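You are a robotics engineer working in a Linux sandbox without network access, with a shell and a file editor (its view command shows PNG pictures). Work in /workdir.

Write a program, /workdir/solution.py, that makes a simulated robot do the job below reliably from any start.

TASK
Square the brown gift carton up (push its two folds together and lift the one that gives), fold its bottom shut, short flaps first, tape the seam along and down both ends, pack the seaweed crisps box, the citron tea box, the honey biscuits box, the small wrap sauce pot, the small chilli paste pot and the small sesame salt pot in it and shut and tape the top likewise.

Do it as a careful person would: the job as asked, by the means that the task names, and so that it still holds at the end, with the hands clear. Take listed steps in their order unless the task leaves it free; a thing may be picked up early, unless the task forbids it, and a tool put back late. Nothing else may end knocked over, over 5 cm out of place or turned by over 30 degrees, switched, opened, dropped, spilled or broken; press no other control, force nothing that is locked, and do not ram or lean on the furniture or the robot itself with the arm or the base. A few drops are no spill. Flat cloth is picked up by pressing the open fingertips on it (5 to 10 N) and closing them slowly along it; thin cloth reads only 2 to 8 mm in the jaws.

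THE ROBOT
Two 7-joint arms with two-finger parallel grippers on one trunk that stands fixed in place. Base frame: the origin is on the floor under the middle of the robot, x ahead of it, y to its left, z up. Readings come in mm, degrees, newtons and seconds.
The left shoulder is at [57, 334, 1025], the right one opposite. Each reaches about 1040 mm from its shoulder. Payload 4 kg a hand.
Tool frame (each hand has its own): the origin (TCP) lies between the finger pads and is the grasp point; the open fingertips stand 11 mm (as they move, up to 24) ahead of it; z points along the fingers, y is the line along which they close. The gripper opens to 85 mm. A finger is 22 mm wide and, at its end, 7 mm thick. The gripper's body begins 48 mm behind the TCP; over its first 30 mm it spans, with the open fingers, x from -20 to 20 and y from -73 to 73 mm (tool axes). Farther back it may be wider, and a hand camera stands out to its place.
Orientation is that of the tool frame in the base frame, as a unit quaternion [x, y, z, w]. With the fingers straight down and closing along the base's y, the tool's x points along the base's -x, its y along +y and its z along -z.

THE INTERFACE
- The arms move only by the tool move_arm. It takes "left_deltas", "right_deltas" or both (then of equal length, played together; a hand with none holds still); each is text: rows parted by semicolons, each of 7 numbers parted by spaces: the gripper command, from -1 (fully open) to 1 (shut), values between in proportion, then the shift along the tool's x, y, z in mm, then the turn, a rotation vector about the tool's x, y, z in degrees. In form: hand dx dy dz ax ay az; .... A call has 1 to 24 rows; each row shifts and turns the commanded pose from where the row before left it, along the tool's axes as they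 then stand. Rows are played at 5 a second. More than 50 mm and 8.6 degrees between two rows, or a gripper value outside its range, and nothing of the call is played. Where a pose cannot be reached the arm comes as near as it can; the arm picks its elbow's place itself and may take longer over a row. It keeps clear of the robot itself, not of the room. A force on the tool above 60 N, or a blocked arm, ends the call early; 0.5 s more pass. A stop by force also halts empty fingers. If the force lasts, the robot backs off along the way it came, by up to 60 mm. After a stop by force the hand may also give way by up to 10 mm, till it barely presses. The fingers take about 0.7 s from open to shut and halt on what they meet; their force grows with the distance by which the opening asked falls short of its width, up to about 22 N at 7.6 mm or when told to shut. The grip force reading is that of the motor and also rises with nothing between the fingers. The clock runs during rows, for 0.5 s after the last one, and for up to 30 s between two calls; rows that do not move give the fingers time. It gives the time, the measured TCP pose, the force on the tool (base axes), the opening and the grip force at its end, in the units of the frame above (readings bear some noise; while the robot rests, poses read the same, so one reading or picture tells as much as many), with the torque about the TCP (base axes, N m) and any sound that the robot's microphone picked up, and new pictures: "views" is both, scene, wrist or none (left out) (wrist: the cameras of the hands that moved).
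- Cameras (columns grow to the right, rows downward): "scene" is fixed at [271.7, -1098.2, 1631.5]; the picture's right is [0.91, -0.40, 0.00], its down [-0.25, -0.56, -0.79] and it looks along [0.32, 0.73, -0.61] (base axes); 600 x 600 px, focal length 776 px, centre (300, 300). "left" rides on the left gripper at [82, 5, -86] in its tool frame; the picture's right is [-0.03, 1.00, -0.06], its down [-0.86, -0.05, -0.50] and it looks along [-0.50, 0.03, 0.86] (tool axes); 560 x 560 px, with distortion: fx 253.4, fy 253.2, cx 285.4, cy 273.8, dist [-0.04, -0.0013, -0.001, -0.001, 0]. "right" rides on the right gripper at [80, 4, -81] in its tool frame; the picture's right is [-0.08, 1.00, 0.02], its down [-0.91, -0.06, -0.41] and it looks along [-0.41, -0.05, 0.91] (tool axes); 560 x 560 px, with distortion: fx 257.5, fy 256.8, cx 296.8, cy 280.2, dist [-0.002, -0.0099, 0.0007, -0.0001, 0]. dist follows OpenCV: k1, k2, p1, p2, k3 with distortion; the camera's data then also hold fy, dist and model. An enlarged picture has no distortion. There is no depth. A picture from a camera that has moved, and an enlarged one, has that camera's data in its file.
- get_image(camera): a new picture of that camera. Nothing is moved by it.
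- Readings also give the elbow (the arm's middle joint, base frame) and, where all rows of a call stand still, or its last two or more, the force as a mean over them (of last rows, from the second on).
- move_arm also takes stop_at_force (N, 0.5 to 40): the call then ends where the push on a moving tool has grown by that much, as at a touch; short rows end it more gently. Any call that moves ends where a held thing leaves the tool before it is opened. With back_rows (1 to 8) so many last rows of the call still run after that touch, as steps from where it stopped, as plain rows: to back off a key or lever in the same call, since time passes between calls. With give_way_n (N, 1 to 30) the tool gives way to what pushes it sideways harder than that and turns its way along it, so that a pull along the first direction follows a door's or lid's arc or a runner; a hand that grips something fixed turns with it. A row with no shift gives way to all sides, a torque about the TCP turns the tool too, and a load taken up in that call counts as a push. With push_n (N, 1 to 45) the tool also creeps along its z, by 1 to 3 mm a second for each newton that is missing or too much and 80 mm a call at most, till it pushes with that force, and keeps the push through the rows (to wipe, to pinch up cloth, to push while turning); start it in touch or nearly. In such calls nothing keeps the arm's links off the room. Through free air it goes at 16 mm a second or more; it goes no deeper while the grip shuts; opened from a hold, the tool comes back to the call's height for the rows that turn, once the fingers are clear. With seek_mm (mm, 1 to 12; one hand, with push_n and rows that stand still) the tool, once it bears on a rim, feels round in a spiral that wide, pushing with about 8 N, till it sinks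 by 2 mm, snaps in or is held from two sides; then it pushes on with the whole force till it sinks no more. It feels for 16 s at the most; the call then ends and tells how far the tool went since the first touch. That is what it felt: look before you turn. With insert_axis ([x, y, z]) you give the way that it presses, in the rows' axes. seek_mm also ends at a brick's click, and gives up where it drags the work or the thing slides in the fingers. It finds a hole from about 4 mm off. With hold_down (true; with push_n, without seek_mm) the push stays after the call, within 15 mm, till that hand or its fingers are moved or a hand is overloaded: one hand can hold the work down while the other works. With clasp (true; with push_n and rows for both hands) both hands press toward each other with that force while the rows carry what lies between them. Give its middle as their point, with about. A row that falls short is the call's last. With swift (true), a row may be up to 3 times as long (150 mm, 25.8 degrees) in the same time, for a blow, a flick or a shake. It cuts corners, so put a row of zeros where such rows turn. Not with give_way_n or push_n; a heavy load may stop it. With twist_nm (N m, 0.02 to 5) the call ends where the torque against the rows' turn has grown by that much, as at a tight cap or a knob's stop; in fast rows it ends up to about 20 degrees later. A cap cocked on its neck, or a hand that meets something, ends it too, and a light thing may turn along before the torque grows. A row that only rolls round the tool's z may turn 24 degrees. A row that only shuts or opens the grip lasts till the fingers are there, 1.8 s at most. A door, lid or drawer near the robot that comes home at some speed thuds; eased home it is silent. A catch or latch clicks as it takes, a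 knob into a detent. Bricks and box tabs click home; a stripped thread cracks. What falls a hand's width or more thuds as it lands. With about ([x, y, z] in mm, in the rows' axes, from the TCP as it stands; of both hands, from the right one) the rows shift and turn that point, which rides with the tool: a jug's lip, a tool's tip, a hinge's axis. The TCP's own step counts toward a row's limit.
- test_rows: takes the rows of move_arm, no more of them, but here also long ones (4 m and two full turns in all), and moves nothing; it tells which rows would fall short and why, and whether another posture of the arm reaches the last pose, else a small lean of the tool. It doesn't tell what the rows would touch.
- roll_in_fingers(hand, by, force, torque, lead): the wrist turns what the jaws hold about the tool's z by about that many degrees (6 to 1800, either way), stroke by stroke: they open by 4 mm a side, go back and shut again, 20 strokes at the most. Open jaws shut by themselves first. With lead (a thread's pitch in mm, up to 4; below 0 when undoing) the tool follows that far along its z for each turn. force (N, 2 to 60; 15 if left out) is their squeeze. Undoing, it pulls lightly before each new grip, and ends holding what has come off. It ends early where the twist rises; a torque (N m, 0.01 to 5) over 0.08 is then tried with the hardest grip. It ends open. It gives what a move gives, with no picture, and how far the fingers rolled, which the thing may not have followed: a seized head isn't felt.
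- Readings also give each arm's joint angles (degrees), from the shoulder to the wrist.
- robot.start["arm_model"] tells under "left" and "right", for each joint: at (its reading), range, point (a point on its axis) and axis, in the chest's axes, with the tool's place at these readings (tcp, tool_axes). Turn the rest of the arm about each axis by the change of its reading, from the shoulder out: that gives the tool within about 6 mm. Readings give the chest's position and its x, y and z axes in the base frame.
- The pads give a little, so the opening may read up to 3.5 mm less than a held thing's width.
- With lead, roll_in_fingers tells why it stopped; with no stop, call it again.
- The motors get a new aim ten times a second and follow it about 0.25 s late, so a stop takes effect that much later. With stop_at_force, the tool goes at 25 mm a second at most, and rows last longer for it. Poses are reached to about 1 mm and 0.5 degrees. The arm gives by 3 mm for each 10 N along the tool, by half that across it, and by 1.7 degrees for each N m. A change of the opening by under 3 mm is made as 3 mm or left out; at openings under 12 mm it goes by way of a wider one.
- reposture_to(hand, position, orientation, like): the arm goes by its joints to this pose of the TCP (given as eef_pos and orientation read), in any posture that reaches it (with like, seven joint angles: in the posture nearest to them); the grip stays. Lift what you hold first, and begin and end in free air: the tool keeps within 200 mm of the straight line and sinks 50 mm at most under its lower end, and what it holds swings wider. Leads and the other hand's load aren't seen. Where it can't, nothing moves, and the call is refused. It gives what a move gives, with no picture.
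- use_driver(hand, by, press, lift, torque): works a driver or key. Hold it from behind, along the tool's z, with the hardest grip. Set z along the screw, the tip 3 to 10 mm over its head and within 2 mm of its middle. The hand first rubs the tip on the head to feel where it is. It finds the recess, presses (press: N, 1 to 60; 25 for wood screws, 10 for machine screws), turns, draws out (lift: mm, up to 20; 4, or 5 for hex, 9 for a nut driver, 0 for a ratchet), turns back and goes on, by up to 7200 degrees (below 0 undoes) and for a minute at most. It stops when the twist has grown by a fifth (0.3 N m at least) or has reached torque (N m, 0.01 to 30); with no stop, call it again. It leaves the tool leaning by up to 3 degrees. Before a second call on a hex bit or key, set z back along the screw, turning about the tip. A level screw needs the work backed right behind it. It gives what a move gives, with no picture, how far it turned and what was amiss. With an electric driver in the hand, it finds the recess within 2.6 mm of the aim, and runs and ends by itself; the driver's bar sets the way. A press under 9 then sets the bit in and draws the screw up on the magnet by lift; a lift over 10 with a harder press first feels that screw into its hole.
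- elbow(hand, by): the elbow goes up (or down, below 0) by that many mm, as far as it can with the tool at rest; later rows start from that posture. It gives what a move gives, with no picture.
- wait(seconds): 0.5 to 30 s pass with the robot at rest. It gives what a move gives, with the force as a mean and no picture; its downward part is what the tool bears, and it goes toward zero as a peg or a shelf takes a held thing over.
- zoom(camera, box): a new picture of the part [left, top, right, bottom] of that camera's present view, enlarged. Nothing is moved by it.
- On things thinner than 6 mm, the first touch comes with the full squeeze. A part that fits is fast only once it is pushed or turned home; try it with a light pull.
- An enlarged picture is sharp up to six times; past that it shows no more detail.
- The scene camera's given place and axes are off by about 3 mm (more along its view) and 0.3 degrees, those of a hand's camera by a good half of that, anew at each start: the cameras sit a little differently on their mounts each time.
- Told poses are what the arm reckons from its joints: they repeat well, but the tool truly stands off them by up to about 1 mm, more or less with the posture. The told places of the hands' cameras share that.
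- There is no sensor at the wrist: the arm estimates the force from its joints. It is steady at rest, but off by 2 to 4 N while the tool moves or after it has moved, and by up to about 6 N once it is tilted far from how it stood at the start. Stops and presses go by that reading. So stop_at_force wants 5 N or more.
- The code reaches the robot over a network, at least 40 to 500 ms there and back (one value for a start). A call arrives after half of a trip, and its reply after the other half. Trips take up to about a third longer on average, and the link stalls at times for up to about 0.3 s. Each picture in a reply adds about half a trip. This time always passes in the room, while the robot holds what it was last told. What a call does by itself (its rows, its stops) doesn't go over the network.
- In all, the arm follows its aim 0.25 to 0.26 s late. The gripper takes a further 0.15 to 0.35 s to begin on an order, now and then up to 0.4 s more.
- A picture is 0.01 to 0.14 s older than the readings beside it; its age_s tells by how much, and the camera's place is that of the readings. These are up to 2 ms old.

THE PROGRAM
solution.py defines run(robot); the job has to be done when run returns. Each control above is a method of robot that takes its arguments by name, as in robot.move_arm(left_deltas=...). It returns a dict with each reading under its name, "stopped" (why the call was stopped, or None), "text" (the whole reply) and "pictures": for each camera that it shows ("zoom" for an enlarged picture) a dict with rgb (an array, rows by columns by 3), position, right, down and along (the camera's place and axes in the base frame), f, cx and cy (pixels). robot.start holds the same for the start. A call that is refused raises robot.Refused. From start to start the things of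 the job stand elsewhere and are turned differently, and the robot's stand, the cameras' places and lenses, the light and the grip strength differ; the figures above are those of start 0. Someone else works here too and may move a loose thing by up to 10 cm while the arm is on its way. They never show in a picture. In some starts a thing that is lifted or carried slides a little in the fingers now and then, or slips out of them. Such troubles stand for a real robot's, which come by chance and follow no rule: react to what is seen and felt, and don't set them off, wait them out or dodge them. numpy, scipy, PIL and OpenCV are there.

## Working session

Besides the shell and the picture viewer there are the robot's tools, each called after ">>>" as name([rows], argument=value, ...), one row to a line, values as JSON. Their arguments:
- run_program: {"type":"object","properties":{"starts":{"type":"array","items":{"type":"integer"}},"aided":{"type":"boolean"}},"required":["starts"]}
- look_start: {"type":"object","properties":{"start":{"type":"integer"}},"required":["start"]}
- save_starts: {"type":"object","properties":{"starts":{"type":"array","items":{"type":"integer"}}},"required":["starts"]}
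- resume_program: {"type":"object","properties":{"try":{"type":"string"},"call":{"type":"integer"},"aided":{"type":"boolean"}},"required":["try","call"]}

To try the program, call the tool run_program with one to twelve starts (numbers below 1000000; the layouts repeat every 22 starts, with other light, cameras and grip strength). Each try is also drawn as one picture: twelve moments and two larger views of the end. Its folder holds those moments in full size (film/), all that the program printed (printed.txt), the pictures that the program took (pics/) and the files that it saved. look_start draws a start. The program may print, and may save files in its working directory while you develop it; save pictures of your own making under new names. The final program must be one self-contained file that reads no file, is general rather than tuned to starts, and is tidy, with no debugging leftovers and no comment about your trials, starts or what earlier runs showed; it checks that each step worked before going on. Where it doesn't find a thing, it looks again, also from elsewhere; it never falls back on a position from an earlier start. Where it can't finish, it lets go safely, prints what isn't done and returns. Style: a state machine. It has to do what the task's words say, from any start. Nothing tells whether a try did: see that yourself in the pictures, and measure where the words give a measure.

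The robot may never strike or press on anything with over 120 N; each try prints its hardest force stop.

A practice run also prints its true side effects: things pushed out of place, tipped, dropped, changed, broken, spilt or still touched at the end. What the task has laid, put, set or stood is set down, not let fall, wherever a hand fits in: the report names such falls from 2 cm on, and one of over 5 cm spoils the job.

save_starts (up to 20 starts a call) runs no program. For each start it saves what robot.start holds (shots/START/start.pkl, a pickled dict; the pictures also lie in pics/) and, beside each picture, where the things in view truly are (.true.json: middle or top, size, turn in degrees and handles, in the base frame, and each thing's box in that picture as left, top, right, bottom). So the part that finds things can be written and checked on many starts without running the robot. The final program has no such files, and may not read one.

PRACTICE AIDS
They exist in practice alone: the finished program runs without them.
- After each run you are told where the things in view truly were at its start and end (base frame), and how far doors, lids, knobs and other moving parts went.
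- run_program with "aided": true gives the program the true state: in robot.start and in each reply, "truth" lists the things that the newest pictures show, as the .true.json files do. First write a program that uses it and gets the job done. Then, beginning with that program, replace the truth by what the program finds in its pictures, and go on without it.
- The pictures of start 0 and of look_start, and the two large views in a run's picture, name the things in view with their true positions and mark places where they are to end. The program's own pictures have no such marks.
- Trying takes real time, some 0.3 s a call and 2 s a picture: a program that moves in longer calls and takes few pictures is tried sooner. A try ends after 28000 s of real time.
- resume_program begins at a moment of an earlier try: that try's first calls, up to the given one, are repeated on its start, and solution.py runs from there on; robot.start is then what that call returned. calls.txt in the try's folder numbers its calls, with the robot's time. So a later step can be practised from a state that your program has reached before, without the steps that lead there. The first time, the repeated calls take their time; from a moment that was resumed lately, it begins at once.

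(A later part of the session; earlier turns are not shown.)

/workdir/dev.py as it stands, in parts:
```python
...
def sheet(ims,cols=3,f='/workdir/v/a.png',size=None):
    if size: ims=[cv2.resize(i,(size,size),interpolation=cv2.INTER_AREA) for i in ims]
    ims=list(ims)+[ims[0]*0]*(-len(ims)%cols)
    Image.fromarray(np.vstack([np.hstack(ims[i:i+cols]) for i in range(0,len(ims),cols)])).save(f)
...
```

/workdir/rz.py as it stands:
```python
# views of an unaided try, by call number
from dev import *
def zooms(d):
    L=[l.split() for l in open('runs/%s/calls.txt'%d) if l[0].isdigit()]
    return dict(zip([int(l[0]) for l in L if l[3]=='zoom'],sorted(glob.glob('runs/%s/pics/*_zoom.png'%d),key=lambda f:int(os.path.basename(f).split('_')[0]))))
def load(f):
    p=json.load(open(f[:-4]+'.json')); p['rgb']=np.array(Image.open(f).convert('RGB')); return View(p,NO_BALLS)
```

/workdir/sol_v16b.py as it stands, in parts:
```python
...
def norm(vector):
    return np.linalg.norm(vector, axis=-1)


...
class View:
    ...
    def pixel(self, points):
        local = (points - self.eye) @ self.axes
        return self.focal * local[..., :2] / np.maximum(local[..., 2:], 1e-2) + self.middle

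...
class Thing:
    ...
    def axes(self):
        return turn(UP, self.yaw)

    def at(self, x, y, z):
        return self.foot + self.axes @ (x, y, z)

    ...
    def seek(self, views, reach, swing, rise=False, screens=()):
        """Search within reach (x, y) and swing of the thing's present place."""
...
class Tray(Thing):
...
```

View /workdir/v/a.png

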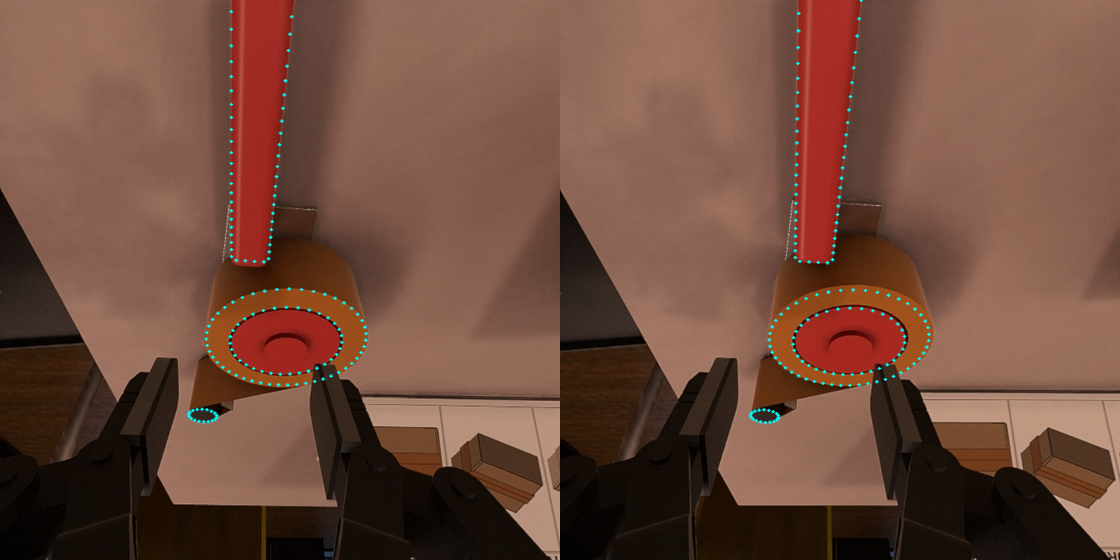

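```bash
cd /workdir && grep -n "^class Good" -A125 src/d_things.py | cut -d- -f2- | cut -c1-170; grep -n "confirm(" src/*.py | cut -c1-150
```

```text
174:class Good(Thing):
    """One of the six goods. A grip is a width and the yaws toward which the hand may lean with it.

    A lie is a turn of its body and the height of its middle; the first is upright, the others come of a fall.
    """
    BLUR, HEIGHT = 3, 36

    def __init__(self, foot, yaw, lie=0):
        super().__init__(foot, yaw)
        self.lie = lie

    def body(self):
        axes, height = self.LIES[self.lie]
        return height * UP - axes[:, 2] * self.HEIGHT / 2, axes

    def shape(self):
        return placed(self.SOLIDS, *self.body())

    def balls(self):
        return carried(self.BALLS, *self.body())

    def grasp(self, azimuth, tilt):
        origin, axes = self.body()
        return self.at(*origin + 31 * axes[:, 2]), self.axes @ axes @ leaning(heading(azimuth), tilt)

    def lettering(self, views):
        """Above zero if the views show print on what is taken for its top, below zero if they show none."""
        origin, axes = self.body()
        points = np.array([self.at(*origin + axes @ (x, y, self.HEIGHT)) for x, y in product(steps(-14, 14, 1.5), repeat=2)])
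        facing = [view for view in views if unit(view.eye - self.foot) @ self.axes @ axes[:, 2] > 0.3]
        return sum(norm(view.read(view.maps[0], points)).mean() - 0.2 for view in facing)

    def refine(self, views):
        """Of the two ends of a good that lies tipped over, the printed one is its top."""
        if self.lie and type(self)(self.foot, self.yaw + 180, self.lie).lettering(views) > self.lettering(views):
            self.yaw += 180


class Box(Good):
    NAME, RADIUS, SWING, SURE = 'box', 70, 90, 0.44
    SOLIDS = [block((0, 0, 18), (72, 46, 36))]
    BALLS = np.array(list(product((-29, 0, 29), (-16, 16), (9, 27), (9,))), float)
    GRIPS = (46, (0, 180)), (72, (90, 270))
    LIES = (np.eye(3), 18), (turn(X, 90), 23), (turn(X, 90) @ turn(UP, 90), 36)

    def edges(self):
        edges = outline(self.shape()[0], 3)
        return edges[edges[:, 2] > edges[:, 2].max() - 1]


class Pot(Good):
    NAME, RADIUS, SURE = 'pot', 60, 0.38
    SOLIDS = [block((0, 0, 18), (53, 14, 36), turn(UP, yaw)) for yaw in range(0, 180, 45)]
    BALLS = np.array([(*(18 * heading(yaw) + z * UP), 9) for yaw in range(0, 360, 45) for z in (9, 27)])
    GRIPS = ((54, range(0, 360, 18)),)
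    LIES = (np.eye(3), 18), (turn(X, 90), 27)
    RIMS = (0, 25), (36, 27)

    @property
    def SWING(self):
        return 180 * self.lie

    def edges(self):
        origin, axes = self.body()
        rims = np.vstack([circle(z * UP, radius, spacing=3) for z, radius in self.RIMS])
        rims = np.hstack([origin + rims[:, :3] @ axes.T, rims[:, 3:] @ axes.T])
        return rims[rims[:, 2] > 24]

    def refine(self, views):
        """Any straight edge may pass for a rim of a lying pot, so both have to be seen well, and to end with the pot."""
        super().refine(views)
        if self.lie:
            part, place = deepcopy(self), np.append(self.foot, self.yaw)[None]
            for rim in self.RIMS:
                part.RIMS = (rim,)
                self.score = min(self.score, 2 * part.rate(views, place, 1)[0])
            beside = np.array([(*self.at(x, 0, 0), self.yaw) for x in (-50, 50)])
            self.score = 0.85 * self.score - 0.7 * max(self.rate(views, beside, 1).max() - 0.04, 0)


class FlatCarton(Thing):
    """The folded carton: x runs from its left fold to its right one, y toward its top flaps."""
    NAME, RADIUS, BLUR = 'flat carton', 230, 8

    def shape(self):
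        return [block((0, 0, 6), (370, 252, 12))]

    def screens(self):
        return []

    def edges(self):
        parts = [line((-185, -42, 6), (-185, 42, 6)), line((185, -45, 12), (185, 45, 12))]
        for s in (-1, 1):
            parts.append(line((-182.5, 45 * s, 7), (-182.5, 123 * s, 7), (-27.5, 123 * s, 12.5), (-27.5, 45 * s, 12.5)))
            parts.append(line((-22.5, 47 * s, 12.5), (-22.5, 126.5 * s, 12.5), (182.5, 126.5 * s, 12.5), (182.5, 47 * s, 12.5)))
        return np.vstack(parts)

    def opened(self, corner):
        """The carton as it would lie if it were opened to this angle, its lowest wall staying put."""
        return Carton(self.at(80 * cosd(corner) - 80, 0, 0), self.yaw, corner)


class SlackCarton(FlatCarton):
    """A carton that stands only a little open, to be pressed down and handled like a flat one."""

    def __init__(self, carton):
        super().__init__(carton.flat().foot, carton.yaw)
        self.body = FlatCarton((0, 0, 0), 0).opened(carton.angle['corner'])

    def shape(self):
        return self.body.solids()

    def screens(self):
        return self.solids()

    def edges(self):
        return self.body.edges() + (*self.body.foot, 0, 0, 0)


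class Carton(Thing):
    """The opened carton: x runs from its left wall to its right one.

    It stands with its working end up, or lies with that end toward the robot. Its angles are that of its
    corners and those of the flaps at the working end (0 is open, 90 shut); sealed says that this end has
    been taped, floored that the other one has.
    """
src/e_bench.py:117:    def confirm(self, thing, *hands, rise=False, correct=True):
src/f_job.py:119:        self.confirm(flat, *HANDS)
src/f_job.py:169:        self.confirm(flat, *HANDS, rise=True)
src/f_job.py:227:        self.confirm(carton, *HANDS, correct=False)
src/f_job.py:300:        self.confirm(before, *HANDS, correct=False)
src/f_job.py:338:        self.confirm(carton, *HANDS)
src/f_job.py:372:        self.confirm(carton, *HANDS)
src/f_job.py:436:        self.confirm(gun, 'right')
src/f_job.py:700:            self.confirm(self.carton, hand)
src/f_job.py:713:        self.confirm(good, hand)
```

```bash
cd /workdir && grep -n "def count_goods" -A135 src/f_job.py | cut -d- -f2- | cut -c1-170; cat > t1.py <<'E'
from rz import *
Z=zooms('117_start202'); P=np.array([618,0,767.])
for n in sorted(Z):
    if 300<n<520:
        j=json.load(open(Z[n][:-4]+'.json')); A=np.column_stack([j[k] for k in('right','down','along')]); l=(P-j['position'])@A; p=j['f']*l[:2]/l[2]+(j['cx'],j['cy'])
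        print(n,p.round().astype(int) if (0<p).all() and (p<560).all() else '-',end='; ')
E
./py t1.py
```

```text
656:    def count_goods(self):
        """Find the goods that are still out; one that was on its way may have got into the carton after all."""
        if self.way_back and self.is_packed(self.gaze('right', self.carton.slot(self.packed).middle(), 90, slants=(5, 12, 20))):
            self.packed += 1
        self.find_all_goods([good.foot for good in self.goods if norm(good.foot - self.tray.foot) > 130], bool(self.way_back))
        if not self.goods:
            return 'inspect'
        return 'bring_back' if self.work_site()[1] > 25 else 'pack'

    def pack(self):
        """Put the next good in; what lies tipped over, or what neither hand can bring alone, goes by way of the table."""
        slot = self.carton.slot(self.packed)
        kind, lift = type(slot), 197 + self.carton.foot[2] - slot.foot[2]
        goods = sorted((good for good in self.goods if isinstance(good, kind)), key=lambda good: good.foot[1])

        def prospect(good, spot):
            """The merit of the move that would follow one to the spot."""
            if not spot.lie:
                return self.transfer_plan('right', good, spot, slot, lift)[0] - 3
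            upright = kind(spot.foot, spot.yaw + 90 * (spot.lie - 1))
            return max(self.transfer_plan(hand, good, spot, upright, 80)[0] for hand in HANDS) - 15

        def plans():
            for good in goods:
                for hand in HANDS[::-1]:
                    yield *self.transfer_plan(hand, good, good, slot, lift), hand, good, slot
                for spot in [spot for lie in sorted({0, good.lie}) for spot in self.relay_spots(good, lie)]:
                    onward = prospect(good, spot)
                    for hand in () if onward < WORST_MERIT else HANDS if good.lie else ('left',):
                        merit, *rest = self.transfer_plan(hand, good, good, spot, 80)
                        yield min(merit, onward), *rest, hand, good, spot

        best = (-np.inf,)
        for tried, plan in enumerate(plans()):
            best = max(best, plan, key=lambda plan: plan[0])
            if best[0] > -14 - 2 * tried:
                break
        if best[0] < WORST_MERIT:
            raise Trouble('the hands have no room or reach for the next %s' % kind.NAME)
        _, width, fetch, put, hand, good, end = best
        self.reach(hand, fetch(), min(85, width + 13), then=put())
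        self.pick_up(hand, good, width, fetch)
        self.reach(hand, put())
        if end is slot:
            self.confirm(self.carton, hand)
            slot.foot = self.carton.slot(self.packed).foot
        self.set_down(hand, put())
        if end is not slot:
            self.goods[self.goods.index(good)] = end
        elif self.is_packed(self.rig.view(hand, slot.middle(), 90)):
            self.goods.remove(good)
            self.packed += 1
        else:
            raise Trouble('the %s is not to be seen in the carton' % kind.NAME)
        return 'pack' if self.goods else 'inspect'

    def pick_up(self, hand, good, width, fetch):
        self.confirm(good, hand)
        self.rig.creep(hand, fetch()[1])
        self.take(hand, good, width)
        self.way_back = fetch()
        self.rig.go(hand, fetch()[0], step=15)
        if self.rig.grip_force(hand) < 0.2:
            self.rig.load[hand] = NO_BALLS
            raise Trouble('the %s has not come up with the hand' % good.NAME)

    def set_down(self, hand, way):
        """Lower the good till it stands; on the last stretch it may slide in the fingers."""
        rig = self.rig
        rig.go(hand, shifted(way[1], 45 * UP), step=15)
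        rig.creep(hand, shifted(way[1], 14 * UP))
        rig.load[hand] = NO_BALLS
        rig.go(hand, shifted(way[1], -2 * UP), step=3, stop_at_force=7)
        self.release(hand, rig.width(hand) + 8)
        rig.go(hand, way[0], step=15)

    # ---- ending and recovering

    def finish(self):
        for hand in HANDS:
            self.park(hand)

    def put_down(self):
        """Set down whatever is still held, and note where anything was lost."""
        rig = self.rig
        for hand, thing in list(self.held.items()):
            if thing is self.gun:
                self.gun_home, self.gun_astray = self.gun_home or deepcopy(thing), True
            if not len(rig.load[hand]):
                thing.foot = np.append(rig.pose(hand)[0][:2], thing.foot[2])
                self.release(hand, min(85, rig.opening[hand] + 10))
            elif thing is self.gun:
                self.park('left')
                self.withdraw(hand)
                if isinstance(thing, FallenGun):
                    self.lay_gun_down()
                else:
                    self.stow_gun()
                    self.gun_home = deepcopy(self.gun)
            else:
                self.withdraw(hand)
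                self.reach(hand, self.way_back)
                self.set_down(hand, self.way_back)

    def recover(self, state):
        """Get the hands free and clear after a Trouble; gives the state from which to try again."""
        rig = self.rig
        if state == 'survey':
            return state
        if state == 'fold_long_flaps' and rig.opening['left'] < 1:
            rig.jaws(left=14)
        if state != 'take_gun' or self.held:
            self.withdraw('left')
        self.put_down()
        self.withdraw('right')
        if self.gun_astray:
            with suppress(Trouble):
                self.find_carton()
            return 'fetch_gun'
        if state in ('draw_gun_aside', 'take_gun', 'stow_gun'):
            self.gun = self.locate([self.gun], ('right',))
        return state if state == 'take_gun' else 'inspect'

    def give_up(self):
        """Let go safely: what cannot be put back is lowered onto whatever is under it."""
        with suppress(Trouble, self.rig.robot.Refused):
            self.put_down()
        for hand in HANDS:
            with suppress(Trouble, self.rig.robot.Refused):
                if hand in self.held:
                    self.rig.touch(hand, (self.table.foot[2] - self.rig.pose(hand)[0][2]) * UP)
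                    self.release(hand, min(85, self.rig.width(hand) + 12))
                if self.table:
                    self.withdraw(hand)

    def undone(self):
302 [362 307]; 308 -; 312 [279  23]; 321 -; 327 -; 330 -; 351 [144 215]; 355 [113 191]; 358 [188 553]; 361 -; 363 [452 384]; 365 [441 217]; 369 [280 480]; 372 [243 317]; 375 [292 336]; 378 [236 275]; 381 [452 385]; 384 [440 217]; 387 [281 478]; 390 [253 516]; 393 [423 472]; 396 [ 61 367]; 403 -; 404 [255  35]; 413 [136 234]; 417 [256 474]; 419 -; 421 [451 383]; 423 [439 217]; 427 [281 479]; 431 [233 316]; 434 [279 345]; 438 [239 269]; 441 [454 385]; 444 [439 217]; 447 [282 481]; 450 [253 516]; 453 [423 472]; 456 [ 62 368]; 459 -; 461 -; 464 -; 466 -; 469 -; 474 -; 476 -; 478 [529  49]; 481 -; 484 -; 487 -; 491 -; 494 -; 496 -; 499 -; 501 -; 506 -; 509 [11 29]; 511 [124 317]; 513 [225 432]; 518 [187 198]; 
```

```bash
cd /workdir && cat > t1.py <<'E'
from rz import *
Z=zooms('117_start202'); P=np.array([618,0,767.]); ims=[]
for n in (302,351,355,363,365,369,372,375,378,390):
    v=load(Z[n]); p=v.pixel(P[None])[0]; r=v.focal*120/norm(P-v.eye)
    M=np.array([[150/r,0,150-p[0]*150/r],[0,150/r,150-p[1]*150/r]]); im=cv2.warpAffine(np.clip(v.rgb*1.4,0,255).astype(np.uint8),M,(300,300)); cv2.putText(im,str(n),(5,18),0,.6,(255,255,0),2); ims.append(im)
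sheet(ims,5)
E
./py t1.py; grep -n "def relay_spots" -B62 -A30 src/f_job.py | cut -d- -f2- | cut -c1-170; grep -n "^class Tray" -A18 src/d_things.py
```

```text
        side, _, tilt, roll = self.grip = choice
        position, axes = gun.hold(side, FULL_DROOP, roll)
        rig.load['right'] = np.vstack([rig.load['right'], carried(gun.balls(), axes.T @ (gun.foot - position), axes.T @ gun.axes)])
        rig.go('right', way(*choice)[2], step=8)
        return 'lay_gun_down'

    def lay_gun_down(self):
        """Set the fetched gun down with its plate as nearly downward as the hand can turn it."""
        rig, home, (side, _, tilt, roll) = self.rig, self.gun_home, self.grip

        def way(spin, offset, cant, more):
            spot = FallenGun(home.at(*offset, 0), 0)
            spot.axes = turn(UP, home.yaw + spin)
            pose = spot.hold(cant, (tilt + FULL_DROOP) / 2 + more, roll)
            return [shifted(pose, 160 * UP), shifted(pose, 15 * UP)]

        ranges = sorted(range(-150, 181, 30), key=abs), ((0, 0), (-50, 0), (0, -40), (-50, -40)), RIGHTING[side], (-5, -17, 7)
        solids = self.solids(self.table)
        choice, merit = rig.best('right', way, (ranges[0][:1], ranges[1][:1], *ranges[2:]), solids, 40)
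        if merit < (-15 if side else WORST_MERIT):
            choice = self.plan('right', way, ranges, solids, width=40, wanted=30, fussy=1)
        self.reach('right', way(*choice))
        rig.touch('right', -190 * UP, 10)
        self.gun.foot = home.foot
        self.release('right', 46)
        rig.go('right', shifted(backed(rig.aim['right'], 60), 10 * UP), step=5)
        return 'fetch_gun'

    def check_tape(self):
        carton, views = self.carton, []
        for hand in HANDS[::-1]:
            swing = carton.yaw - 90 + 65 * SIDE[hand] - yaw_of(self.homeward(hand, carton.foot))
            views.append(self.gaze(hand, carton.top(), 150, swing, (48, 56, 42)))
        nearby = [moved(carton, carton.at(error, 0, 0), carton.yaw) for error in steps(-6, 6, 0.5)]
        if max(min(near.tape_contrast(views)) for near in nearby) < 0.15:
            print('The tape does not cover the seam and both ends; taping again.')
            return 'press_flaps'
        self.taped += 1
        return 'finish' if carton.floored else 'roll_over'

    # ---- packing

    def handling(self, hand, good, width, azimuths, tilt, lift, but):
        """The best way down to the good with this grip, as a function, and its merit."""
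        def way(azimuth):
            pose = good.grasp(azimuth, tilt)
            return [shifted(pose, lift * UP), pose]

        choice, merit = self.rig.best(hand, way, (azimuths,), self.solids(but), width + 11, wanted=7, fussy=0)
        return lambda: way(*choice), merit

    def transfer_plan(self, hand, good, start, end, lift):
        """Merit, width, way to the start and way to the end of the best grip for moving the good."""
        plans, tilts = [(-np.inf,)], GOOD_TILTS['lying' if end.lie else 'righting' if start.lie else 'upright']
        for (rank, tilt), (width, azimuths) in product(enumerate(tilts), good.GRIPS):
            if max(plan[0] for plan in plans) < -5 - rank:
                put, merit = self.handling(hand, end, width, azimuths, tilt, lift, good)
                if merit > WORST_MERIT:
                    fetch, more = self.handling(hand, start, width, azimuths, tilt, 80, good)
                    plans.append((merit + more - rank, width, fetch, put))
        return max(plans, key=lambda plan: plan[0])

633:    def relay_spots(self, good, lie):
        """Free places on the table between the two arms, the most promising first; lying, the good turns its top to the robot."""
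        places = places_round(self.carton, 330, 15, (0,))
        gap = gap_to_solids(at_places([(0, 0, 20, 45), (0, 0, 125, 80)], places), self.solids(self.table, good))
        merit = np.minimum(gap - 25, 0) + 2 * np.minimum(self.inward(places) - 60, 0)
        for hand, easy in (('left', 760), ('right', 660)):
            merit -= 0.3 * np.maximum(norm(places[:, :2] - self.rig.arm[hand].shoulder[:2]) - easy, 0)
        for _ in range(4):
            foot = places[merit.argmax(), :3]
            merit[norm(places[:, :3] - foot) < 40] = -np.inf
            for swing in (0, -35, 35, 90) if lie or isinstance(good, Box) else (0,):
                yield type(good)(foot, yaw_of(self.homeward('right', foot)) + 90 + swing, lie)

    def is_packed(self, view):
        """Whether the view shows a good at the next free place in the carton; a box has to hide the pot under it."""
        def score(number):
            slot = self.carton.slot(number)
            foot = slot.foot
            return slot.seek([view], 12, min(slot.SWING, 10), screens=self.screens(slot)) * (norm(slot.foot - foot) < 22)

        under = score(self.packed - 3) if self.packed >= 3 else 0
        return score(self.packed) > max(under, 0.3)

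    def count_goods(self):
        """Find the goods that are still out; one that was on its way may have got into the carton after all."""
        if self.way_back and self.is_packed(self.gaze('right', self.carton.slot(self.packed).middle(), 90, slants=(5, 12, 20))):
            self.packed += 1
        self.find_all_goods([good.foot for good in self.goods if norm(good.foot - self.tray.foot) > 130], bool(self.way_back))
        if not self.goods:
            return 'inspect'
        return 'bring_back' if self.work_site()[1] > 25 else 'pack'
23:class Tray(Thing):
24-    NAME, RADIUS, BLUR = 'tray', 170, 8
25-
26-    def shape(self):
27-        return [block((0, 0, 2), (180, 250, 4))] + [block((87 * s, 0, 6), (6, 250, 12)) for s in (-1, 1)] + \
28-               [block((0, 122 * s, 6), (180, 6, 12)) for s in (-1, 1)]
29-
30-    def screens(self):
31-        return []
32-
33-    def edges(self):
34-        return np.vstack([line((90 * s, -110, 12), (90 * s, 110, 12)) for s in (-1, 1)] +
35-                         [line((-75, 125 * s, 12), (75, 125 * s, 12)) for s in (-1, 1)])
36-
37-
38-class Sign(Thing):
39-    """The instruction board behind the work: x runs along its lower edge, y away from its reader."""
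40-    NAME, BLUR, SLOPE = 'instruction board', 8, turn(X, -26)
41-
```

View /workdir/v/a.png

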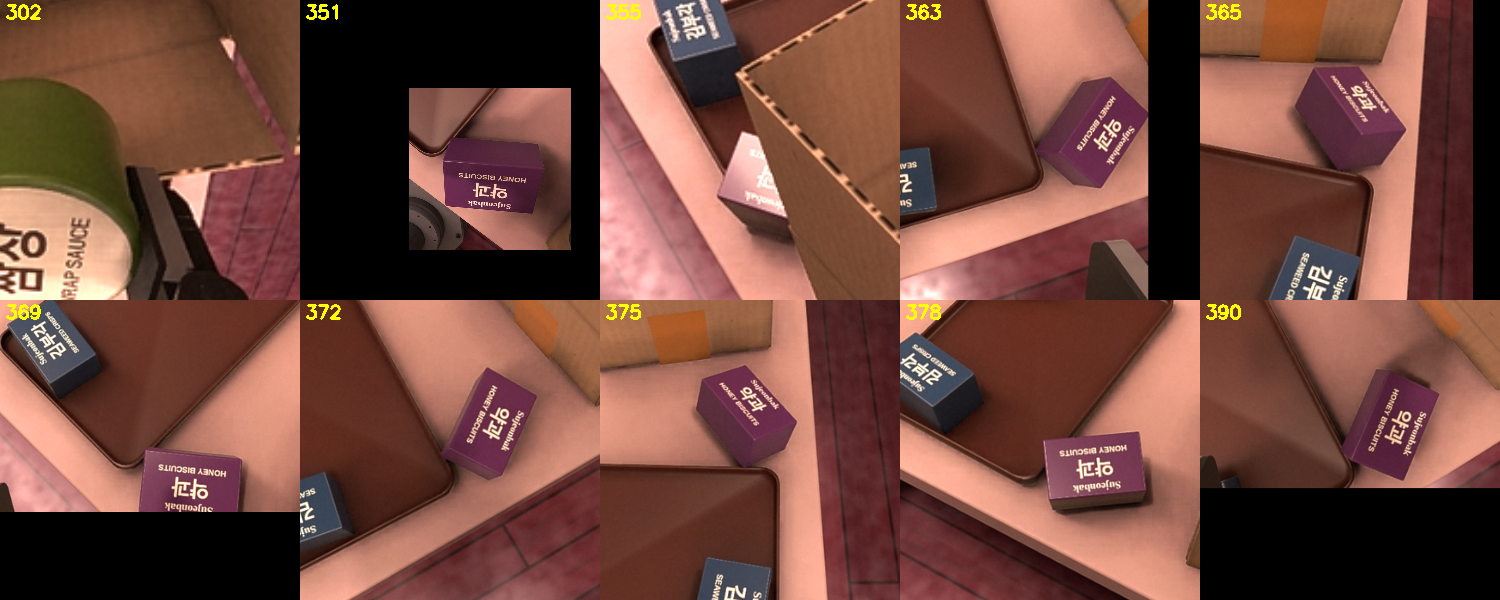

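```bash
cd /workdir && sed -n '/^328 /,/^353 /p' runs/117_start202/calls.txt | tr '\n' ';'; grep -n "GOOD_TILTS =" -A2 src/f_job.py; cat > t1.py <<'E'
from rz import *
Z=zooms('117_start202'); v=load(Z[351]); print(v.middle,v.rgb.shape)
r=v.axes@np.array([*((np.array([280,280])-v.middle)/v.focal),1]); print('expected',v.eye+r*(755-v.eye[2])/r[2])
t=Tray((720,90,737),-100); t.seek([load(Z[n]) for n in(363,365,369)],60,90); print(t.foot,t.yaw,t.score,[t.at(90*a,125*b,0)[:2] for a in(-1,1) for b in(-1,1)])
t=Tray((720,90,737),-100); t.seek([load(Z[n]) for n in sorted(Z)[:5]],60,90); print(t.foot,t.yaw,t.score)
E
./py t1.py; cat > solution.py <<'E'
def run(robot):
    for c in ('scene','left'):
        r=robot.get_image(camera=c)
        print([(t['centre'],t['yaw'],t.get('tilt')) for t in r['truth'] if t['name']=='honey biscuits box'],robot.start['left_eef_pos'],robot.start['left_orientation'],robot.start['left_width'])
E
```

```text
328 835.4 s move_arm;329 839.6 s reposture_to;330 840.0 s zoom;331 844.5 s move_arm;332 845.9 s move_arm;333 847.1 s move_arm;334 848.5 s wait;335 849.9 s wait;336 851.3 s wait;337 853.3 s move_arm;338 854.6 s wait;339 855.8 s wait;340 857.1 s wait;341 860.6 s reposture_to;342 862.8 s move_arm;343 865.7 s move_arm;344 867.7 s move_arm;345 869.3 s move_arm;346 871.3 s move_arm;347 877.1 s reposture_to;348 878.5 s move_arm;349 882.2 s reposture_to;350 884.2 s reposture_to;351 884.5 s zoom;352 887.9 s move_arm;353 890.2 s reposture_to;11:GOOD_TILTS = {'upright': (10, -12, 18, 0, 30, -20, 40), 'righting': (55, -35, 65, -42, 48), 'lying': (90, -90, 105, -105, 75, -75, -120)}
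12-
13-
[238.6 302.2] (560, 560, 3)
expected [618.9 -36.5 755. ]
[732.1  77.6 737. ] -98.65501397860997 0.569987086641707 [array([622. , 185.4]), array([869.2, 147.8]), array([594.9,   7.4]), array([842.1, -30.2])]
[731.8  78.1 737. ] -98.86129821871813 0.582543589103968
```

>>> resume_program(try="117_start202", call=343, aided=true)

```text
start 202: the program ran to its end; ended at 867 s after 2 calls; force stops 0; side effects: gift honey is still touched; picture: runs/118_start202/film.png
truly, at the start (base frame, mm): brown gift carton middle [707.0, -177.0, 739.0], turned -115.0 degrees; seaweed crisps box middle [648.0, 124.0, 759.0], turned 72.0 degrees; brown gift carton inside top [671.0, -160.0, 821.0], turned -115.0 degrees; citron tea box middle [826.0, 124.0, 759.0], turned 170.0 degrees; honey biscuits box middle [735.0, 111.0, 759.0], turned 77.0 degrees; small wrap sauce pot middle [718.0, 37.0, 759.0], turned -138.0 degrees; small chilli paste pot middle [793.0, 10.0, 759.0], turned 89.0 degrees; small sesame salt pot middle [651.0, 42.0, 759.0], turned 96.0 degrees; brown gift carton back bottom flap middle [561.0, -285.0, 749.0], turned to 0.0 degrees (shut 90.0, open 0.0); brown gift carton front bottom flap middle [628.0, -140.0, 739.0], turned to 0.0 degrees (shut 90.0, open 0.0); brown gift carton back wall middle [639.0, -322.0, 749.0], turned to 178.0 degrees (shut 90.0, open 0.0); brown gift carton left bottom flap middle [643.0, -119.0, 746.0], turned to 0.0 degrees (shut 90.0, open 0.0); brown gift carton left wall middle [717.0, -154.0, 746.0], turned to 2.0 degrees (shut 90.0, open 0.0); brown gift carton back top flap middle [717.0, -358.0, 749.0], turned to 0.0 degrees (shut 90.0, open 0.0); brown gift carton front top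 flap middle [785.0, -214.0, 739.0], turned to 0.0 degrees (shut 90.0, open 0.0); brown gift carton left top flap middle [792.0, -189.0, 746.0], turned to 0.0 degrees (shut 90.0, open 0.0)
truly, at the end (base frame, mm): brown gift carton middle [743.0, -229.0, 785.0], turned -91.0 degrees; seaweed crisps box middle [648.0, 124.0, 759.0], turned 72.0 degrees; brown gift carton inside top [661.0, -228.0, 745.0], turned -91.0 degrees; citron tea box middle [826.0, 124.0, 759.0], turned 170.0 degrees; honey biscuits box middle [618.0, -38.0, 768.0], turned 118.0 degrees; small wrap sauce pot middle [662.0, -170.0, 763.0], turned -105.0 degrees; small chilli paste pot middle [662.0, -231.0, 759.0], turned 157.0 degrees; small sesame salt pot middle [662.0, -291.0, 763.0], turned -60.0 degrees; brown gift carton left wall middle [662.0, -125.0, 785.0], turned to 87.6 degrees (shut 90.0, open 0.0); brown gift carton right top flap middle [660.0, -338.0, 867.0], turned to 0.0 degrees (shut 90.0, open 0.0); brown gift carton left top flap middle [662.0, -125.0, 867.0], turned to -0.0 degrees (shut 90.0, open 0.0); brown gift carton back top flap middle [580.0, -234.0, 871.0], turned to 1.1 degrees (shut 90.0, open 0.0); brown gift carton front top flap middle [743.0, -229.0, 871.0], turned to 0.2 degrees (shut 90.0, open 0.0); brown gift carton left bottom flap middle [663.0, -165.0, 743.0], turned to 89.9 degrees (shut 90.0, open 0.0); goods tray middle [731.0, 76.0, 743.0], turned -100.0 degrees; brown gift carton right wall middle [660.0, -338.0, 785.0], turned to 87.6 degrees (shut 90.0, open 0.0)
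truly, parts that move: brown gift carton back bottom flap turns from 90 (shut) to 0 (open) degrees: 0 at the start, 0 to 90.3 on the way, 90.2 at the end; brown gift carton front bottom flap turns from 90 (shut) to 0 (open) degrees: 0 at the start, 0 to 90.3 on the way, 90.2 at the end; brown gift carton back wall turns from 90 (shut) to 0 (open) degrees: 178 at the start, 45 to 178 on the way, 92.4 at the end; brown gift carton left bottom flap turns from 90 (shut) to 0 (open) degrees: 0 at the start, 0 to 91.8 on the way, 89.9 at the end; brown gift carton left wall turns from 90 (shut) to 0 (open) degrees: 2 at the start, 2 to 135 on the way, 87.6 at the end; brown gift carton back top flap turns from 90 (shut) to 0 (open) degrees: 0 at the start, 0 to 3 on the way, 1.1 at the end; brown gift carton front top flap turns from 90 (shut) to 0 (open) degrees: 0 at the start, -1 to 1.3 on the way, 0.2 at the end; brown gift carton left top flap turns from 90 (shut) to 0 (open) degrees: 0 at the start, 0 to 0 on the way, -0 at the end
[([618.0, -38.0, 768.0], 118.0, 0)] [618.7, -37.0, 780.6] [0.966, 0.242, 0.085, -0.021] 71.6
[([618.0, -38.0, 768.0], 118.0, 0)] [618.7, -37.0, 780.6] [0.966, 0.242, 0.085, -0.021] 71.6
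```

```bash
cd /workdir && cat > solution.py <<'E'
def run(robot):
    r=robot.get_image(camera='scene')
    print([(t['name'][-10:],t['centre'],t['yaw'],t.get('tilt')) for t in r['truth'] if t['name'] in('honey biscuits box','brown gift carton')],robot.start['left_eef_pos'],robot.start['right_eef_pos'])
E
```

```text
(no output)
```

>>> resume_program(try="117_start202", call=349, aided=true)

```text
start 202: the program ran to its end; ended at 883 s after 1 calls; force stops 0; side effects: none; picture: runs/119_start202/film.png
truly, at the start (base frame, mm): brown gift carton middle [707.0, -177.0, 739.0], turned -115.0 degrees; seaweed crisps box middle [648.0, 124.0, 759.0], turned 72.0 degrees; brown gift carton inside top [671.0, -160.0, 821.0], turned -115.0 degrees; citron tea box middle [826.0, 124.0, 759.0], turned 170.0 degrees; honey biscuits box middle [735.0, 111.0, 759.0], turned 77.0 degrees; small wrap sauce pot middle [718.0, 37.0, 759.0], turned -138.0 degrees; small chilli paste pot middle [793.0, 10.0, 759.0], turned 89.0 degrees; small sesame salt pot middle [651.0, 42.0, 759.0], turned 96.0 degrees; brown gift carton back bottom flap middle [561.0, -285.0, 749.0], turned to 0.0 degrees (shut 90.0, open 0.0); brown gift carton front bottom flap middle [628.0, -140.0, 739.0], turned to 0.0 degrees (shut 90.0, open 0.0); brown gift carton back wall middle [639.0, -322.0, 749.0], turned to 178.0 degrees (shut 90.0, open 0.0); brown gift carton left bottom flap middle [643.0, -119.0, 746.0], turned to 0.0 degrees (shut 90.0, open 0.0); brown gift carton left wall middle [717.0, -154.0, 746.0], turned to 2.0 degrees (shut 90.0, open 0.0); brown gift carton back top flap middle [717.0, -358.0, 749.0], turned to 0.0 degrees (shut 90.0,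 open 0.0); brown gift carton front top flap middle [785.0, -214.0, 739.0], turned to 0.0 degrees (shut 90.0, open 0.0); brown gift carton left top flap middle [792.0, -189.0, 746.0], turned to 0.0 degrees (shut 90.0, open 0.0)
truly, at the end (base frame, mm): brown gift carton middle [743.0, -229.0, 785.0], turned -91.0 degrees; seaweed crisps box middle [648.0, 125.0, 759.0], turned 72.0 degrees; citron tea box middle [826.0, 124.0, 759.0], turned 170.0 degrees; honey biscuits box middle [616.0, -39.0, 761.0], turned 118.0 degrees; small chilli paste pot middle [662.0, -231.0, 759.0], turned 157.0 degrees; small sesame salt pot middle [662.0, -291.0, 763.0], turned -60.0 degrees; brown gift carton left top flap middle [662.0, -125.0, 867.0], turned to -0.0 degrees (shut 90.0, open 0.0); brown gift carton back top flap middle [580.0, -234.0, 871.0], turned to 1.1 degrees (shut 90.0, open 0.0); brown gift carton left wall middle [662.0, -125.0, 785.0], turned to 87.6 degrees (shut 90.0, open 0.0); brown gift carton front top flap middle [743.0, -229.0, 871.0], turned to 0.2 degrees (shut 90.0, open 0.0); brown gift carton back wall middle [579.0, -234.0, 785.0], turned to 92.4 degrees (shut 90.0, open 0.0); brown gift carton back bottom flap middle [620.0, -234.0, 739.0], turned to 90.2 degrees (shut 90.0, open 0.0); goods tray middle [731.0, 76.0, 743.0], turned -100.0 degrees; brown gift carton right top flap middle [660.0, -338.0, 867.0], turned to 0.0 degrees (shut 90.0, open 0.0); brown gift carton front bottom flap middle [702.0, -229.0, 739.0], turned to 90.2 degrees (shut 90.0, open 0.0); brown gift carton right bottom flap middle [659.0, -298.0, 743.0], turned to 89.9 degrees (shut 90.0, open 0.0)
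truly, parts that move: brown gift carton back bottom flap turns from 90 (shut) to 0 (open) degrees: 0 at the start, 0 to 90.2 on the way, 90.2 at the end; brown gift carton front bottom flap turns from 90 (shut) to 0 (open) degrees: 0 at the start, 0 to 90.2 on the way, 90.2 at the end; brown gift carton back wall turns from 90 (shut) to 0 (open) degrees: 178 at the start, 92.4 to 178 on the way, 92.4 at the end; brown gift carton left bottom flap turns from 90 (shut) to 0 (open) degrees: 0 at the start, 0 to 89.9 on the way, 89.9 at the end; brown gift carton left wall turns from 90 (shut) to 0 (open) degrees: 2 at the start, 2 to 87.6 on the way, 87.6 at the end; brown gift carton back top flap turns from 90 (shut) to 0 (open) degrees: 0 at the start, 0 to 1.1 on the way, 1.1 at the end; brown gift carton front top flap turns from 90 (shut) to 0 (open) degrees: 0 at the start, 0 to 0.2 on the way, 0.2 at the end; brown gift carton left top flap turns from 90 (shut) to 0 (open) degrees: 0 at the start, 0 to 0 on the way, -0 at the end
[('ift carton', [743.0, -229.0, 785.0], -91.0, 90), ('scuits box', [616.0, -39.0, 761.0], 118.0, 17)] [436.2, 524.7, 1084.9] [622.9, -62.2, 977.3]
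```

```bash
cd /workdir && cp sol_v16b.py solution.py; grep -n "def work_site" -A32 src/f_job.py | cut -d- -f2- | cut -c1-170; grep -n "def bring_back" -A40 src/f_job.py | cut -d- -f2- | cut -c1-170
```

```text
242:    def work_site(self):
        """A place near the carton with room all round, which both arms reach well, and how much better it is than its own."""
        here = np.append(self.carton.foot, self.carton.yaw)
        places = np.vstack([places_round(self.carton, 130, 10, steps(-90, -70, 5)), here])
        hands = [(172 * s, y, 62, 36) for s in (-1, 1) for y in (-50, 0, 40)] + [(195 * s, -50, 25, 8) for s in (-1, 1)]
        body = [(x, y, z, 10) for x in steps(-108, 108, 54) for y, z in ((-126, 10), (0, 10), (126, 10), (160, 130))]
        solids = self.solids(self.carton, self.table, self.gun) + (self.gun_home or self.gun).solids()
        merit = 1.5 * np.minimum(gap_to_solids(at_places(hands + body, places), solids) - 18, 0)
        merit += 2 * np.minimum(self.inward(at_places([(-108, -84, 0, 0), (108, -84, 0, 0)], places)).min(1) - 35, 0)
        merit -= 0.4 * self.strain('left', [(-390, 17, 230), (-300, 0, 420), (-100, -200, 430)], places)
        merit -= 0.4 * self.strain('right', [(370, 30, 300), (-400, -280, 220), (-80, 0, 520), (0, -280, 410)], places)
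        merit -= norm((places - here) * (0.02, 0.02, 0, 0.05)) + 2 * np.maximum(np.abs(places[:, 3] + 80) - 10, 0)
        best = merit[:-1].argmax()
        return places[best], merit[best] - merit[-1]

    def roll_over(self):
        """Give the carton a quarter turn, the side toward the robot going up."""
        carton, site = self.carton, self.work_site()[0]
        corner = carton.angle['corner'] if carton.lying else 180 - carton.angle['corner']
        return self.carry(Carton(site[:3], site[3], corner, not carton.lying, self.taped > 0), 90, 22)

    def bring_back(self):
        """Move a carton that has been pushed away to where it can be worked on."""
        site = self.work_site()[0]
        return self.carry(moved(self.carton, site[:3], site[3]), 0, 9)

    def carry(self, after, roll, height):
        """Clasp the carton between the hands, lift it, roll it and set it down in its new place."""
        rig, before = self.rig, self.carton

        def clasp(hand, rise, stance, lean, share, lift, gap):
            cone, facing = stance
            middle = before.foot + share * (after.foot - before.foot)
263:    def bring_back(self):
        """Move a carton that has been pushed away to where it can be worked on."""
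        site = self.work_site()[0]
        return self.carry(moved(self.carton, site[:3], site[3]), 0, 9)

    def carry(self, after, roll, height):
        """Clasp the carton between the hands, lift it, roll it and set it down in its new place."""
        rig, before = self.rig, self.carton

        def clasp(hand, rise, stance, lean, share, lift, gap):
            cone, facing = stance
            middle = before.foot + share * (after.foot - before.foot)
            middle[2] += before.height() * cosd(share * roll) + after.height() * sind(share * roll) + lift
            body = turn(UP, before.yaw + share * (after.yaw - before.yaw)) @ turn(X, -share * roll)
            toward = turn(X, -lean - 0.6 * (90 - roll)) @ -Y
            tool = frame(-SIDE[hand] * X * cosd(cone) - toward * sind(cone), facing * toward)
            return middle + body @ ((SIDE[hand] * (108.5 + gap), 0, rise) - tool @ (11 * facing, 0, fingertip(30))), body @ tool

        def way(*choice):
            stages = [(0, 70, 45), (0, 0, 14), (0, 0, -8), *[(share, height, -8) for share in np.linspace(0, 1, 10)],
                      (1, 0, -8), (1, 0, 12), (1, 70, 35)]
            return [clasp(*choice, *stage) for stage in stages]

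        plans = []
        for rise in (0, 16):
            ranges = (rise,), ((35, 1), (42, 1), (48, 1), (48, -1), (55, -1)), (15, 5, 25, -5)
            plans.append([rig.best(hand, way, ((hand,), *ranges), self.solids(before), 30) for hand in HANDS])
            if min(merit for _, merit in plans[-1]) > -12:
                break
        plan = max(plans, key=lambda plan: plan[0][1] + plan[1][1])
        merit = min(plan[0][1], plan[1][1])
        if merit < -45 and not self.gun_home:
            return 'draw_gun_aside'
        if merit < WORST_MERIT:
            raise Trouble('the hands have no room or reach to carry the carton')
        for choice, _ in plan[::-1]:
            self.reach(choice[0], way(*choice), 30, alone=choice[0] == 'right')
        self.confirm(before, *HANDS, correct=False)
        self.guesses = [after]
        for part, step in ((slice(1, 2), 15), (slice(2, 3), 4), (slice(3, -3), 10), (slice(-3, -1), 4), (slice(-1, None), 15)):
            rig.move({choice[0]: way(*choice)[part] for choice, _ in plan}, step=step, twist=4)
```

```bash
cd /workdir && cp sol_v16b.py solution.py && rm -rf src_bak16b && cp -r src src_bak16b && cat ed.py && grep -n "^def gap_to_solids" -A6 src/*.py && grep -n "^def at_places" -A8 src/*.py && grep -n "^def moved" -A6 src/*.py && grep -n "^def carried" -A7 src/*.py && grep -n "^def places_round" -A6 src/*.py; sed -n 1,40p dry.py; grep -n "def __init__" -A8 src/e_bench.py src/f_job.py | cut -c1-170
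```

```text
def sub(p,a,b,n=1):
    p='/workdir/'+({'a':'src/a_base.py','b':'src/b_robot.py','c':'src/c_sight.py','d':'src/d_things.py','e':'src/e_bench.py','f':'src/f_job.py'}.get(p,p)); s=open(p).read()
    assert s.count(a)==n,(s.count(a),a); open(p,'w').write(s.replace(a,b))
def cut(p,a,z,b):
    """replace from a up to (not including) z"""
    p='/workdir/'+({'a':'src/a_base.py','b':'src/b_robot.py','c':'src/c_sight.py','d':'src/d_things.py','e':'src/e_bench.py','f':'src/f_job.py'}.get(p,p)); s=open(p).read()
    assert s.count(a)==1,(s.count(a),a); i=s.index(a); j=s.index(z,i+1) if z else len(s); open(p,'w').write(s[:i]+b+s[j:])
def sol(body):
    open('/workdir/solution.py','w').write("import sys; sys.path.insert(0,'/workdir')\nfrom harness import *\ndef run(robot):\n"+''.join('    '+l+'\n' for l in body.strip().split('\n')))
src/a_base.py:103:def gap_to_solids(balls, solids):
src/a_base.py-104-    return gaps_to_solids(balls, solids).min(0)
src/a_base.py-105-
src/a_base.py-106-
src/a_base.py-107-def gap_to_balls(balls, others):
src/a_base.py-108-    a, b = balls[..., :3], others[:, :3]
src/a_base.py-109-    distance = np.sqrt(np.abs((a * a).sum(-1)[..., None] + (b * b).sum(-1) - 2 * a @ b.T))
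src/e_bench.py:9:def at_places(balls, places):
src/e_bench.py-10-    return carried(np.array(balls, float), places[:, :3], Rotation.from_rotvec(np.radians(places[:, 3:]) * UP).as_matrix())
src/e_bench.py-11-
src/e_bench.py-12-
src/e_bench.py-13-def moved(thing, foot, yaw):
src/e_bench.py-14-    thing = deepcopy(thing)
src/e_bench.py-15-    thing.foot, thing.yaw = np.array(foot, float), yaw
src/e_bench.py-16-    return thing
src/e_bench.py-17-
src/e_bench.py:13:def moved(thing, foot, yaw):
src/e_bench.py-14-    thing = deepcopy(thing)
src/e_bench.py-15-    thing.foot, thing.yaw = np.array(foot, float), yaw
src/e_bench.py-16-    return thing
src/e_bench.py-17-
src/e_bench.py-18-
src/e_bench.py-19-class Bench:
src/a_base.py:85:def carried(balls, positions, rotations):
src/a_base.py-86-    """Balls (x, y, z, radius) of a moving frame, in the base frame at each of its poses."""
src/a_base.py-87-    centres = balls[:, :3] @ np.swapaxes(rotations, -1, -2) + np.asarray(positions)[..., None, :]
src/a_base.py-88-    return np.concatenate([centres, np.broadcast_to(balls[:, 3:], centres.shape[:-1] + (1,))], -1)
src/a_base.py-89-
src/a_base.py-90-
src/a_base.py-91-def gaps_to_solids(balls, solids):
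src/a_base.py-92-    """For each solid, the least gap of each set of balls, up to 150."""
src/e_bench.py:3:def places_round(thing, reach, step, yaws):
src/e_bench.py-4-    """Rows of (x, y, z, yaw) round a thing."""
src/e_bench.py-5-    span = steps(-reach, reach, step)
src/e_bench.py-6-    return np.array(list(product(thing.foot[0] + span, thing.foot[1] + span, thing.foot[2:], yaws)))
src/e_bench.py-7-
src/e_bench.py-8-
src/e_bench.py-9-def at_places(balls, places):
# kinematic dry run of the whole job on the 22 layouts
from dev import *
import dev,traceback
D=pickle.load(open('db.pkl','rb'))
class Fake:
    class Refused(Exception): pass
    def __init__(s,n):
        s.start=pickle.load(open(f'shots/{n}/start.pkl','rb')); c=np.array(s.start['chest position'])
        s.arm={h:Arm(s.start['arm_model'][h],c) for h in HANDS}; s.q={h:np.radians(s.start[h+'_joint angles'])[None] for h in HANDS}
        s.p={h:(np.array(s.start[h+'_eef_pos']),Rotation.from_quat(s.start[h+'_orientation']).as_matrix()) for h in HANDS}; s.w=dict(left=85,right=85); s.n=Counter(); s.floor=dict(left=0,right=0); s.gap=999; s.ease=99
    def rep(s,text=''):
        r=dict(stopped=None,text=text)
        for h in HANDS: r.update({h+'_eef_pos':s.p[h][0],h+'_orientation':Rotation.from_matrix(s.p[h][1]).as_quat(),h+'_joint angles':np.degrees(s.q[h][0]),h+'_width':max(s.w[h],s.floor[h]),h+'_wrist_force':[0,0,0],h+'_gripper_force':1})
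        return r
    def move_arm(s,**k):
        s.n['move']+=1; R={h:np.array([r.split() for r in k[h+'_deltas'].split(';')],float) for h in HANDS if h+'_deltas' in k}
        for i in range(len(list(R.values())[0])):
            for h in R:
                r=R[h][i]; p,A=s.p[h]; s.p[h]=(p+A@r[1:4],A@Rotation.from_rotvec(np.radians(r[4:])).as_matrix()); s.w[h]=(1-r[0])*42.5
                if s.w[h]>s.floor[h]+5: s.floor[h]=0
                s.q[h],e=s.arm[h].solve(s.q[h],s.p[h],8); e=s.arm[h].ease(s.q[h],e)[0]
                if e<s.ease: s.ease=e; s.at=(h[0],np.degrees(s.q[h][0]).astype(int).tolist(),[x.lineno for x in traceback.extract_stack() if 'f_job' in x.filename][0])
            B=[s.arm[h].balls(s.q[h],np.vstack([hand_balls(max(s.w[h],s.floor[h])),s.job.rig.load[h]]))[0] for h in HANDS]; d=norm(B[0][:,None,:3]-B[1][:,:3])-B[0][:,3:]-B[1][:,3]
            if d.min()<s.gap: s.gap=d.min(); s.pair=[int(x)-14 for x in np.unravel_index(d.argmin(),d.shape)]+[[x.lineno for x in traceback.extract_stack() if 'f_job' in x.filename][0]]
        return s.rep()
    def reposture_to(s,hand,position,like,orientation):
        s.n['repo']+=1; s.p[hand]=(np.array(position),Rotation.from_quat(orientation).as_matrix()); s.q[hand]=np.radians(like)[None]; return s.rep()
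    def elbow(s,hand,by):
        arm=s.arm[hand]; z=lambda q:arm.forward(q)[2][:,3,2]; goal=z(s.q[hand])[0]+by; rng=np.random.default_rng(0); notes.append('elbow')
        for _ in range(12):
            q,e=arm.solve(s.q[hand]+rng.normal(size=(12,7))*.04,s.p[hand],5); ok=((q>arm.low)&(q<arm.high)).all(1)
            if ok.any(): q=q[ok]; s.q[hand]=q[[np.abs(z(q)-goal).argmin()]]
        return s.rep()
    def wait(s,seconds): return s.rep()
Carton.tape_contrast=lambda *a:[1]
Rig.bear=lambda s,h,p,d,*a,**k:a and s.shift(h,p*7*(abs(p[2])<.5))
def touch(s,hand,offset,force=7):
    d=norm(offset); s.shift(hand,unit(offset)*{35:14.5,25:6,22:9}.get(round(d),d/2)); return s.pose(hand)
Rig.touch=touch; Rig.view=lambda s,*a,**k:None
DROOP=float(os.environ.get('DROOP',0)); Gun.seen_grip=staticmethod(lambda v,p,g:(g[0],turn(Y,-DROOP)@g[1]))
src/e_bench.py:22:    def __init__(self, robot):
src/e_bench.py-23-        self.rig = Rig(robot)
src/e_bench.py-24-        self.table = self.sign = self.tray = self.gun = self.carton = None
src/e_bench.py-25-        self.guesses, self.goods, self.packed, self.held = [], [], 0, {}
src/e_bench.py-26-        self.doubted = np.zeros(3)
src/e_bench.py-27-
src/e_bench.py-28-    def things(self):
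src/e_bench.py-29-        things = [self.table, self.sign, self.tray, self.gun, self.carton] + self.goods
src/e_bench.py-30-        return [thing for thing in things if thing and thing not in self.held.values()]
--
src/f_job.py:32:    def __init__(self, robot):
src/f_job.py-33-        super().__init__(robot)
src/f_job.py-34-        self.grip = self.cant = self.gun_home = self.way_back = None
src/f_job.py-35-        self.surveys = self.slides = self.taped = 0
src/f_job.py-36-        self.gun_astray = False
src/f_job.py-37-
src/f_job.py-38-    # ---- looking
src/f_job.py-39-
src/f_job.py-40-    def survey(self):
```

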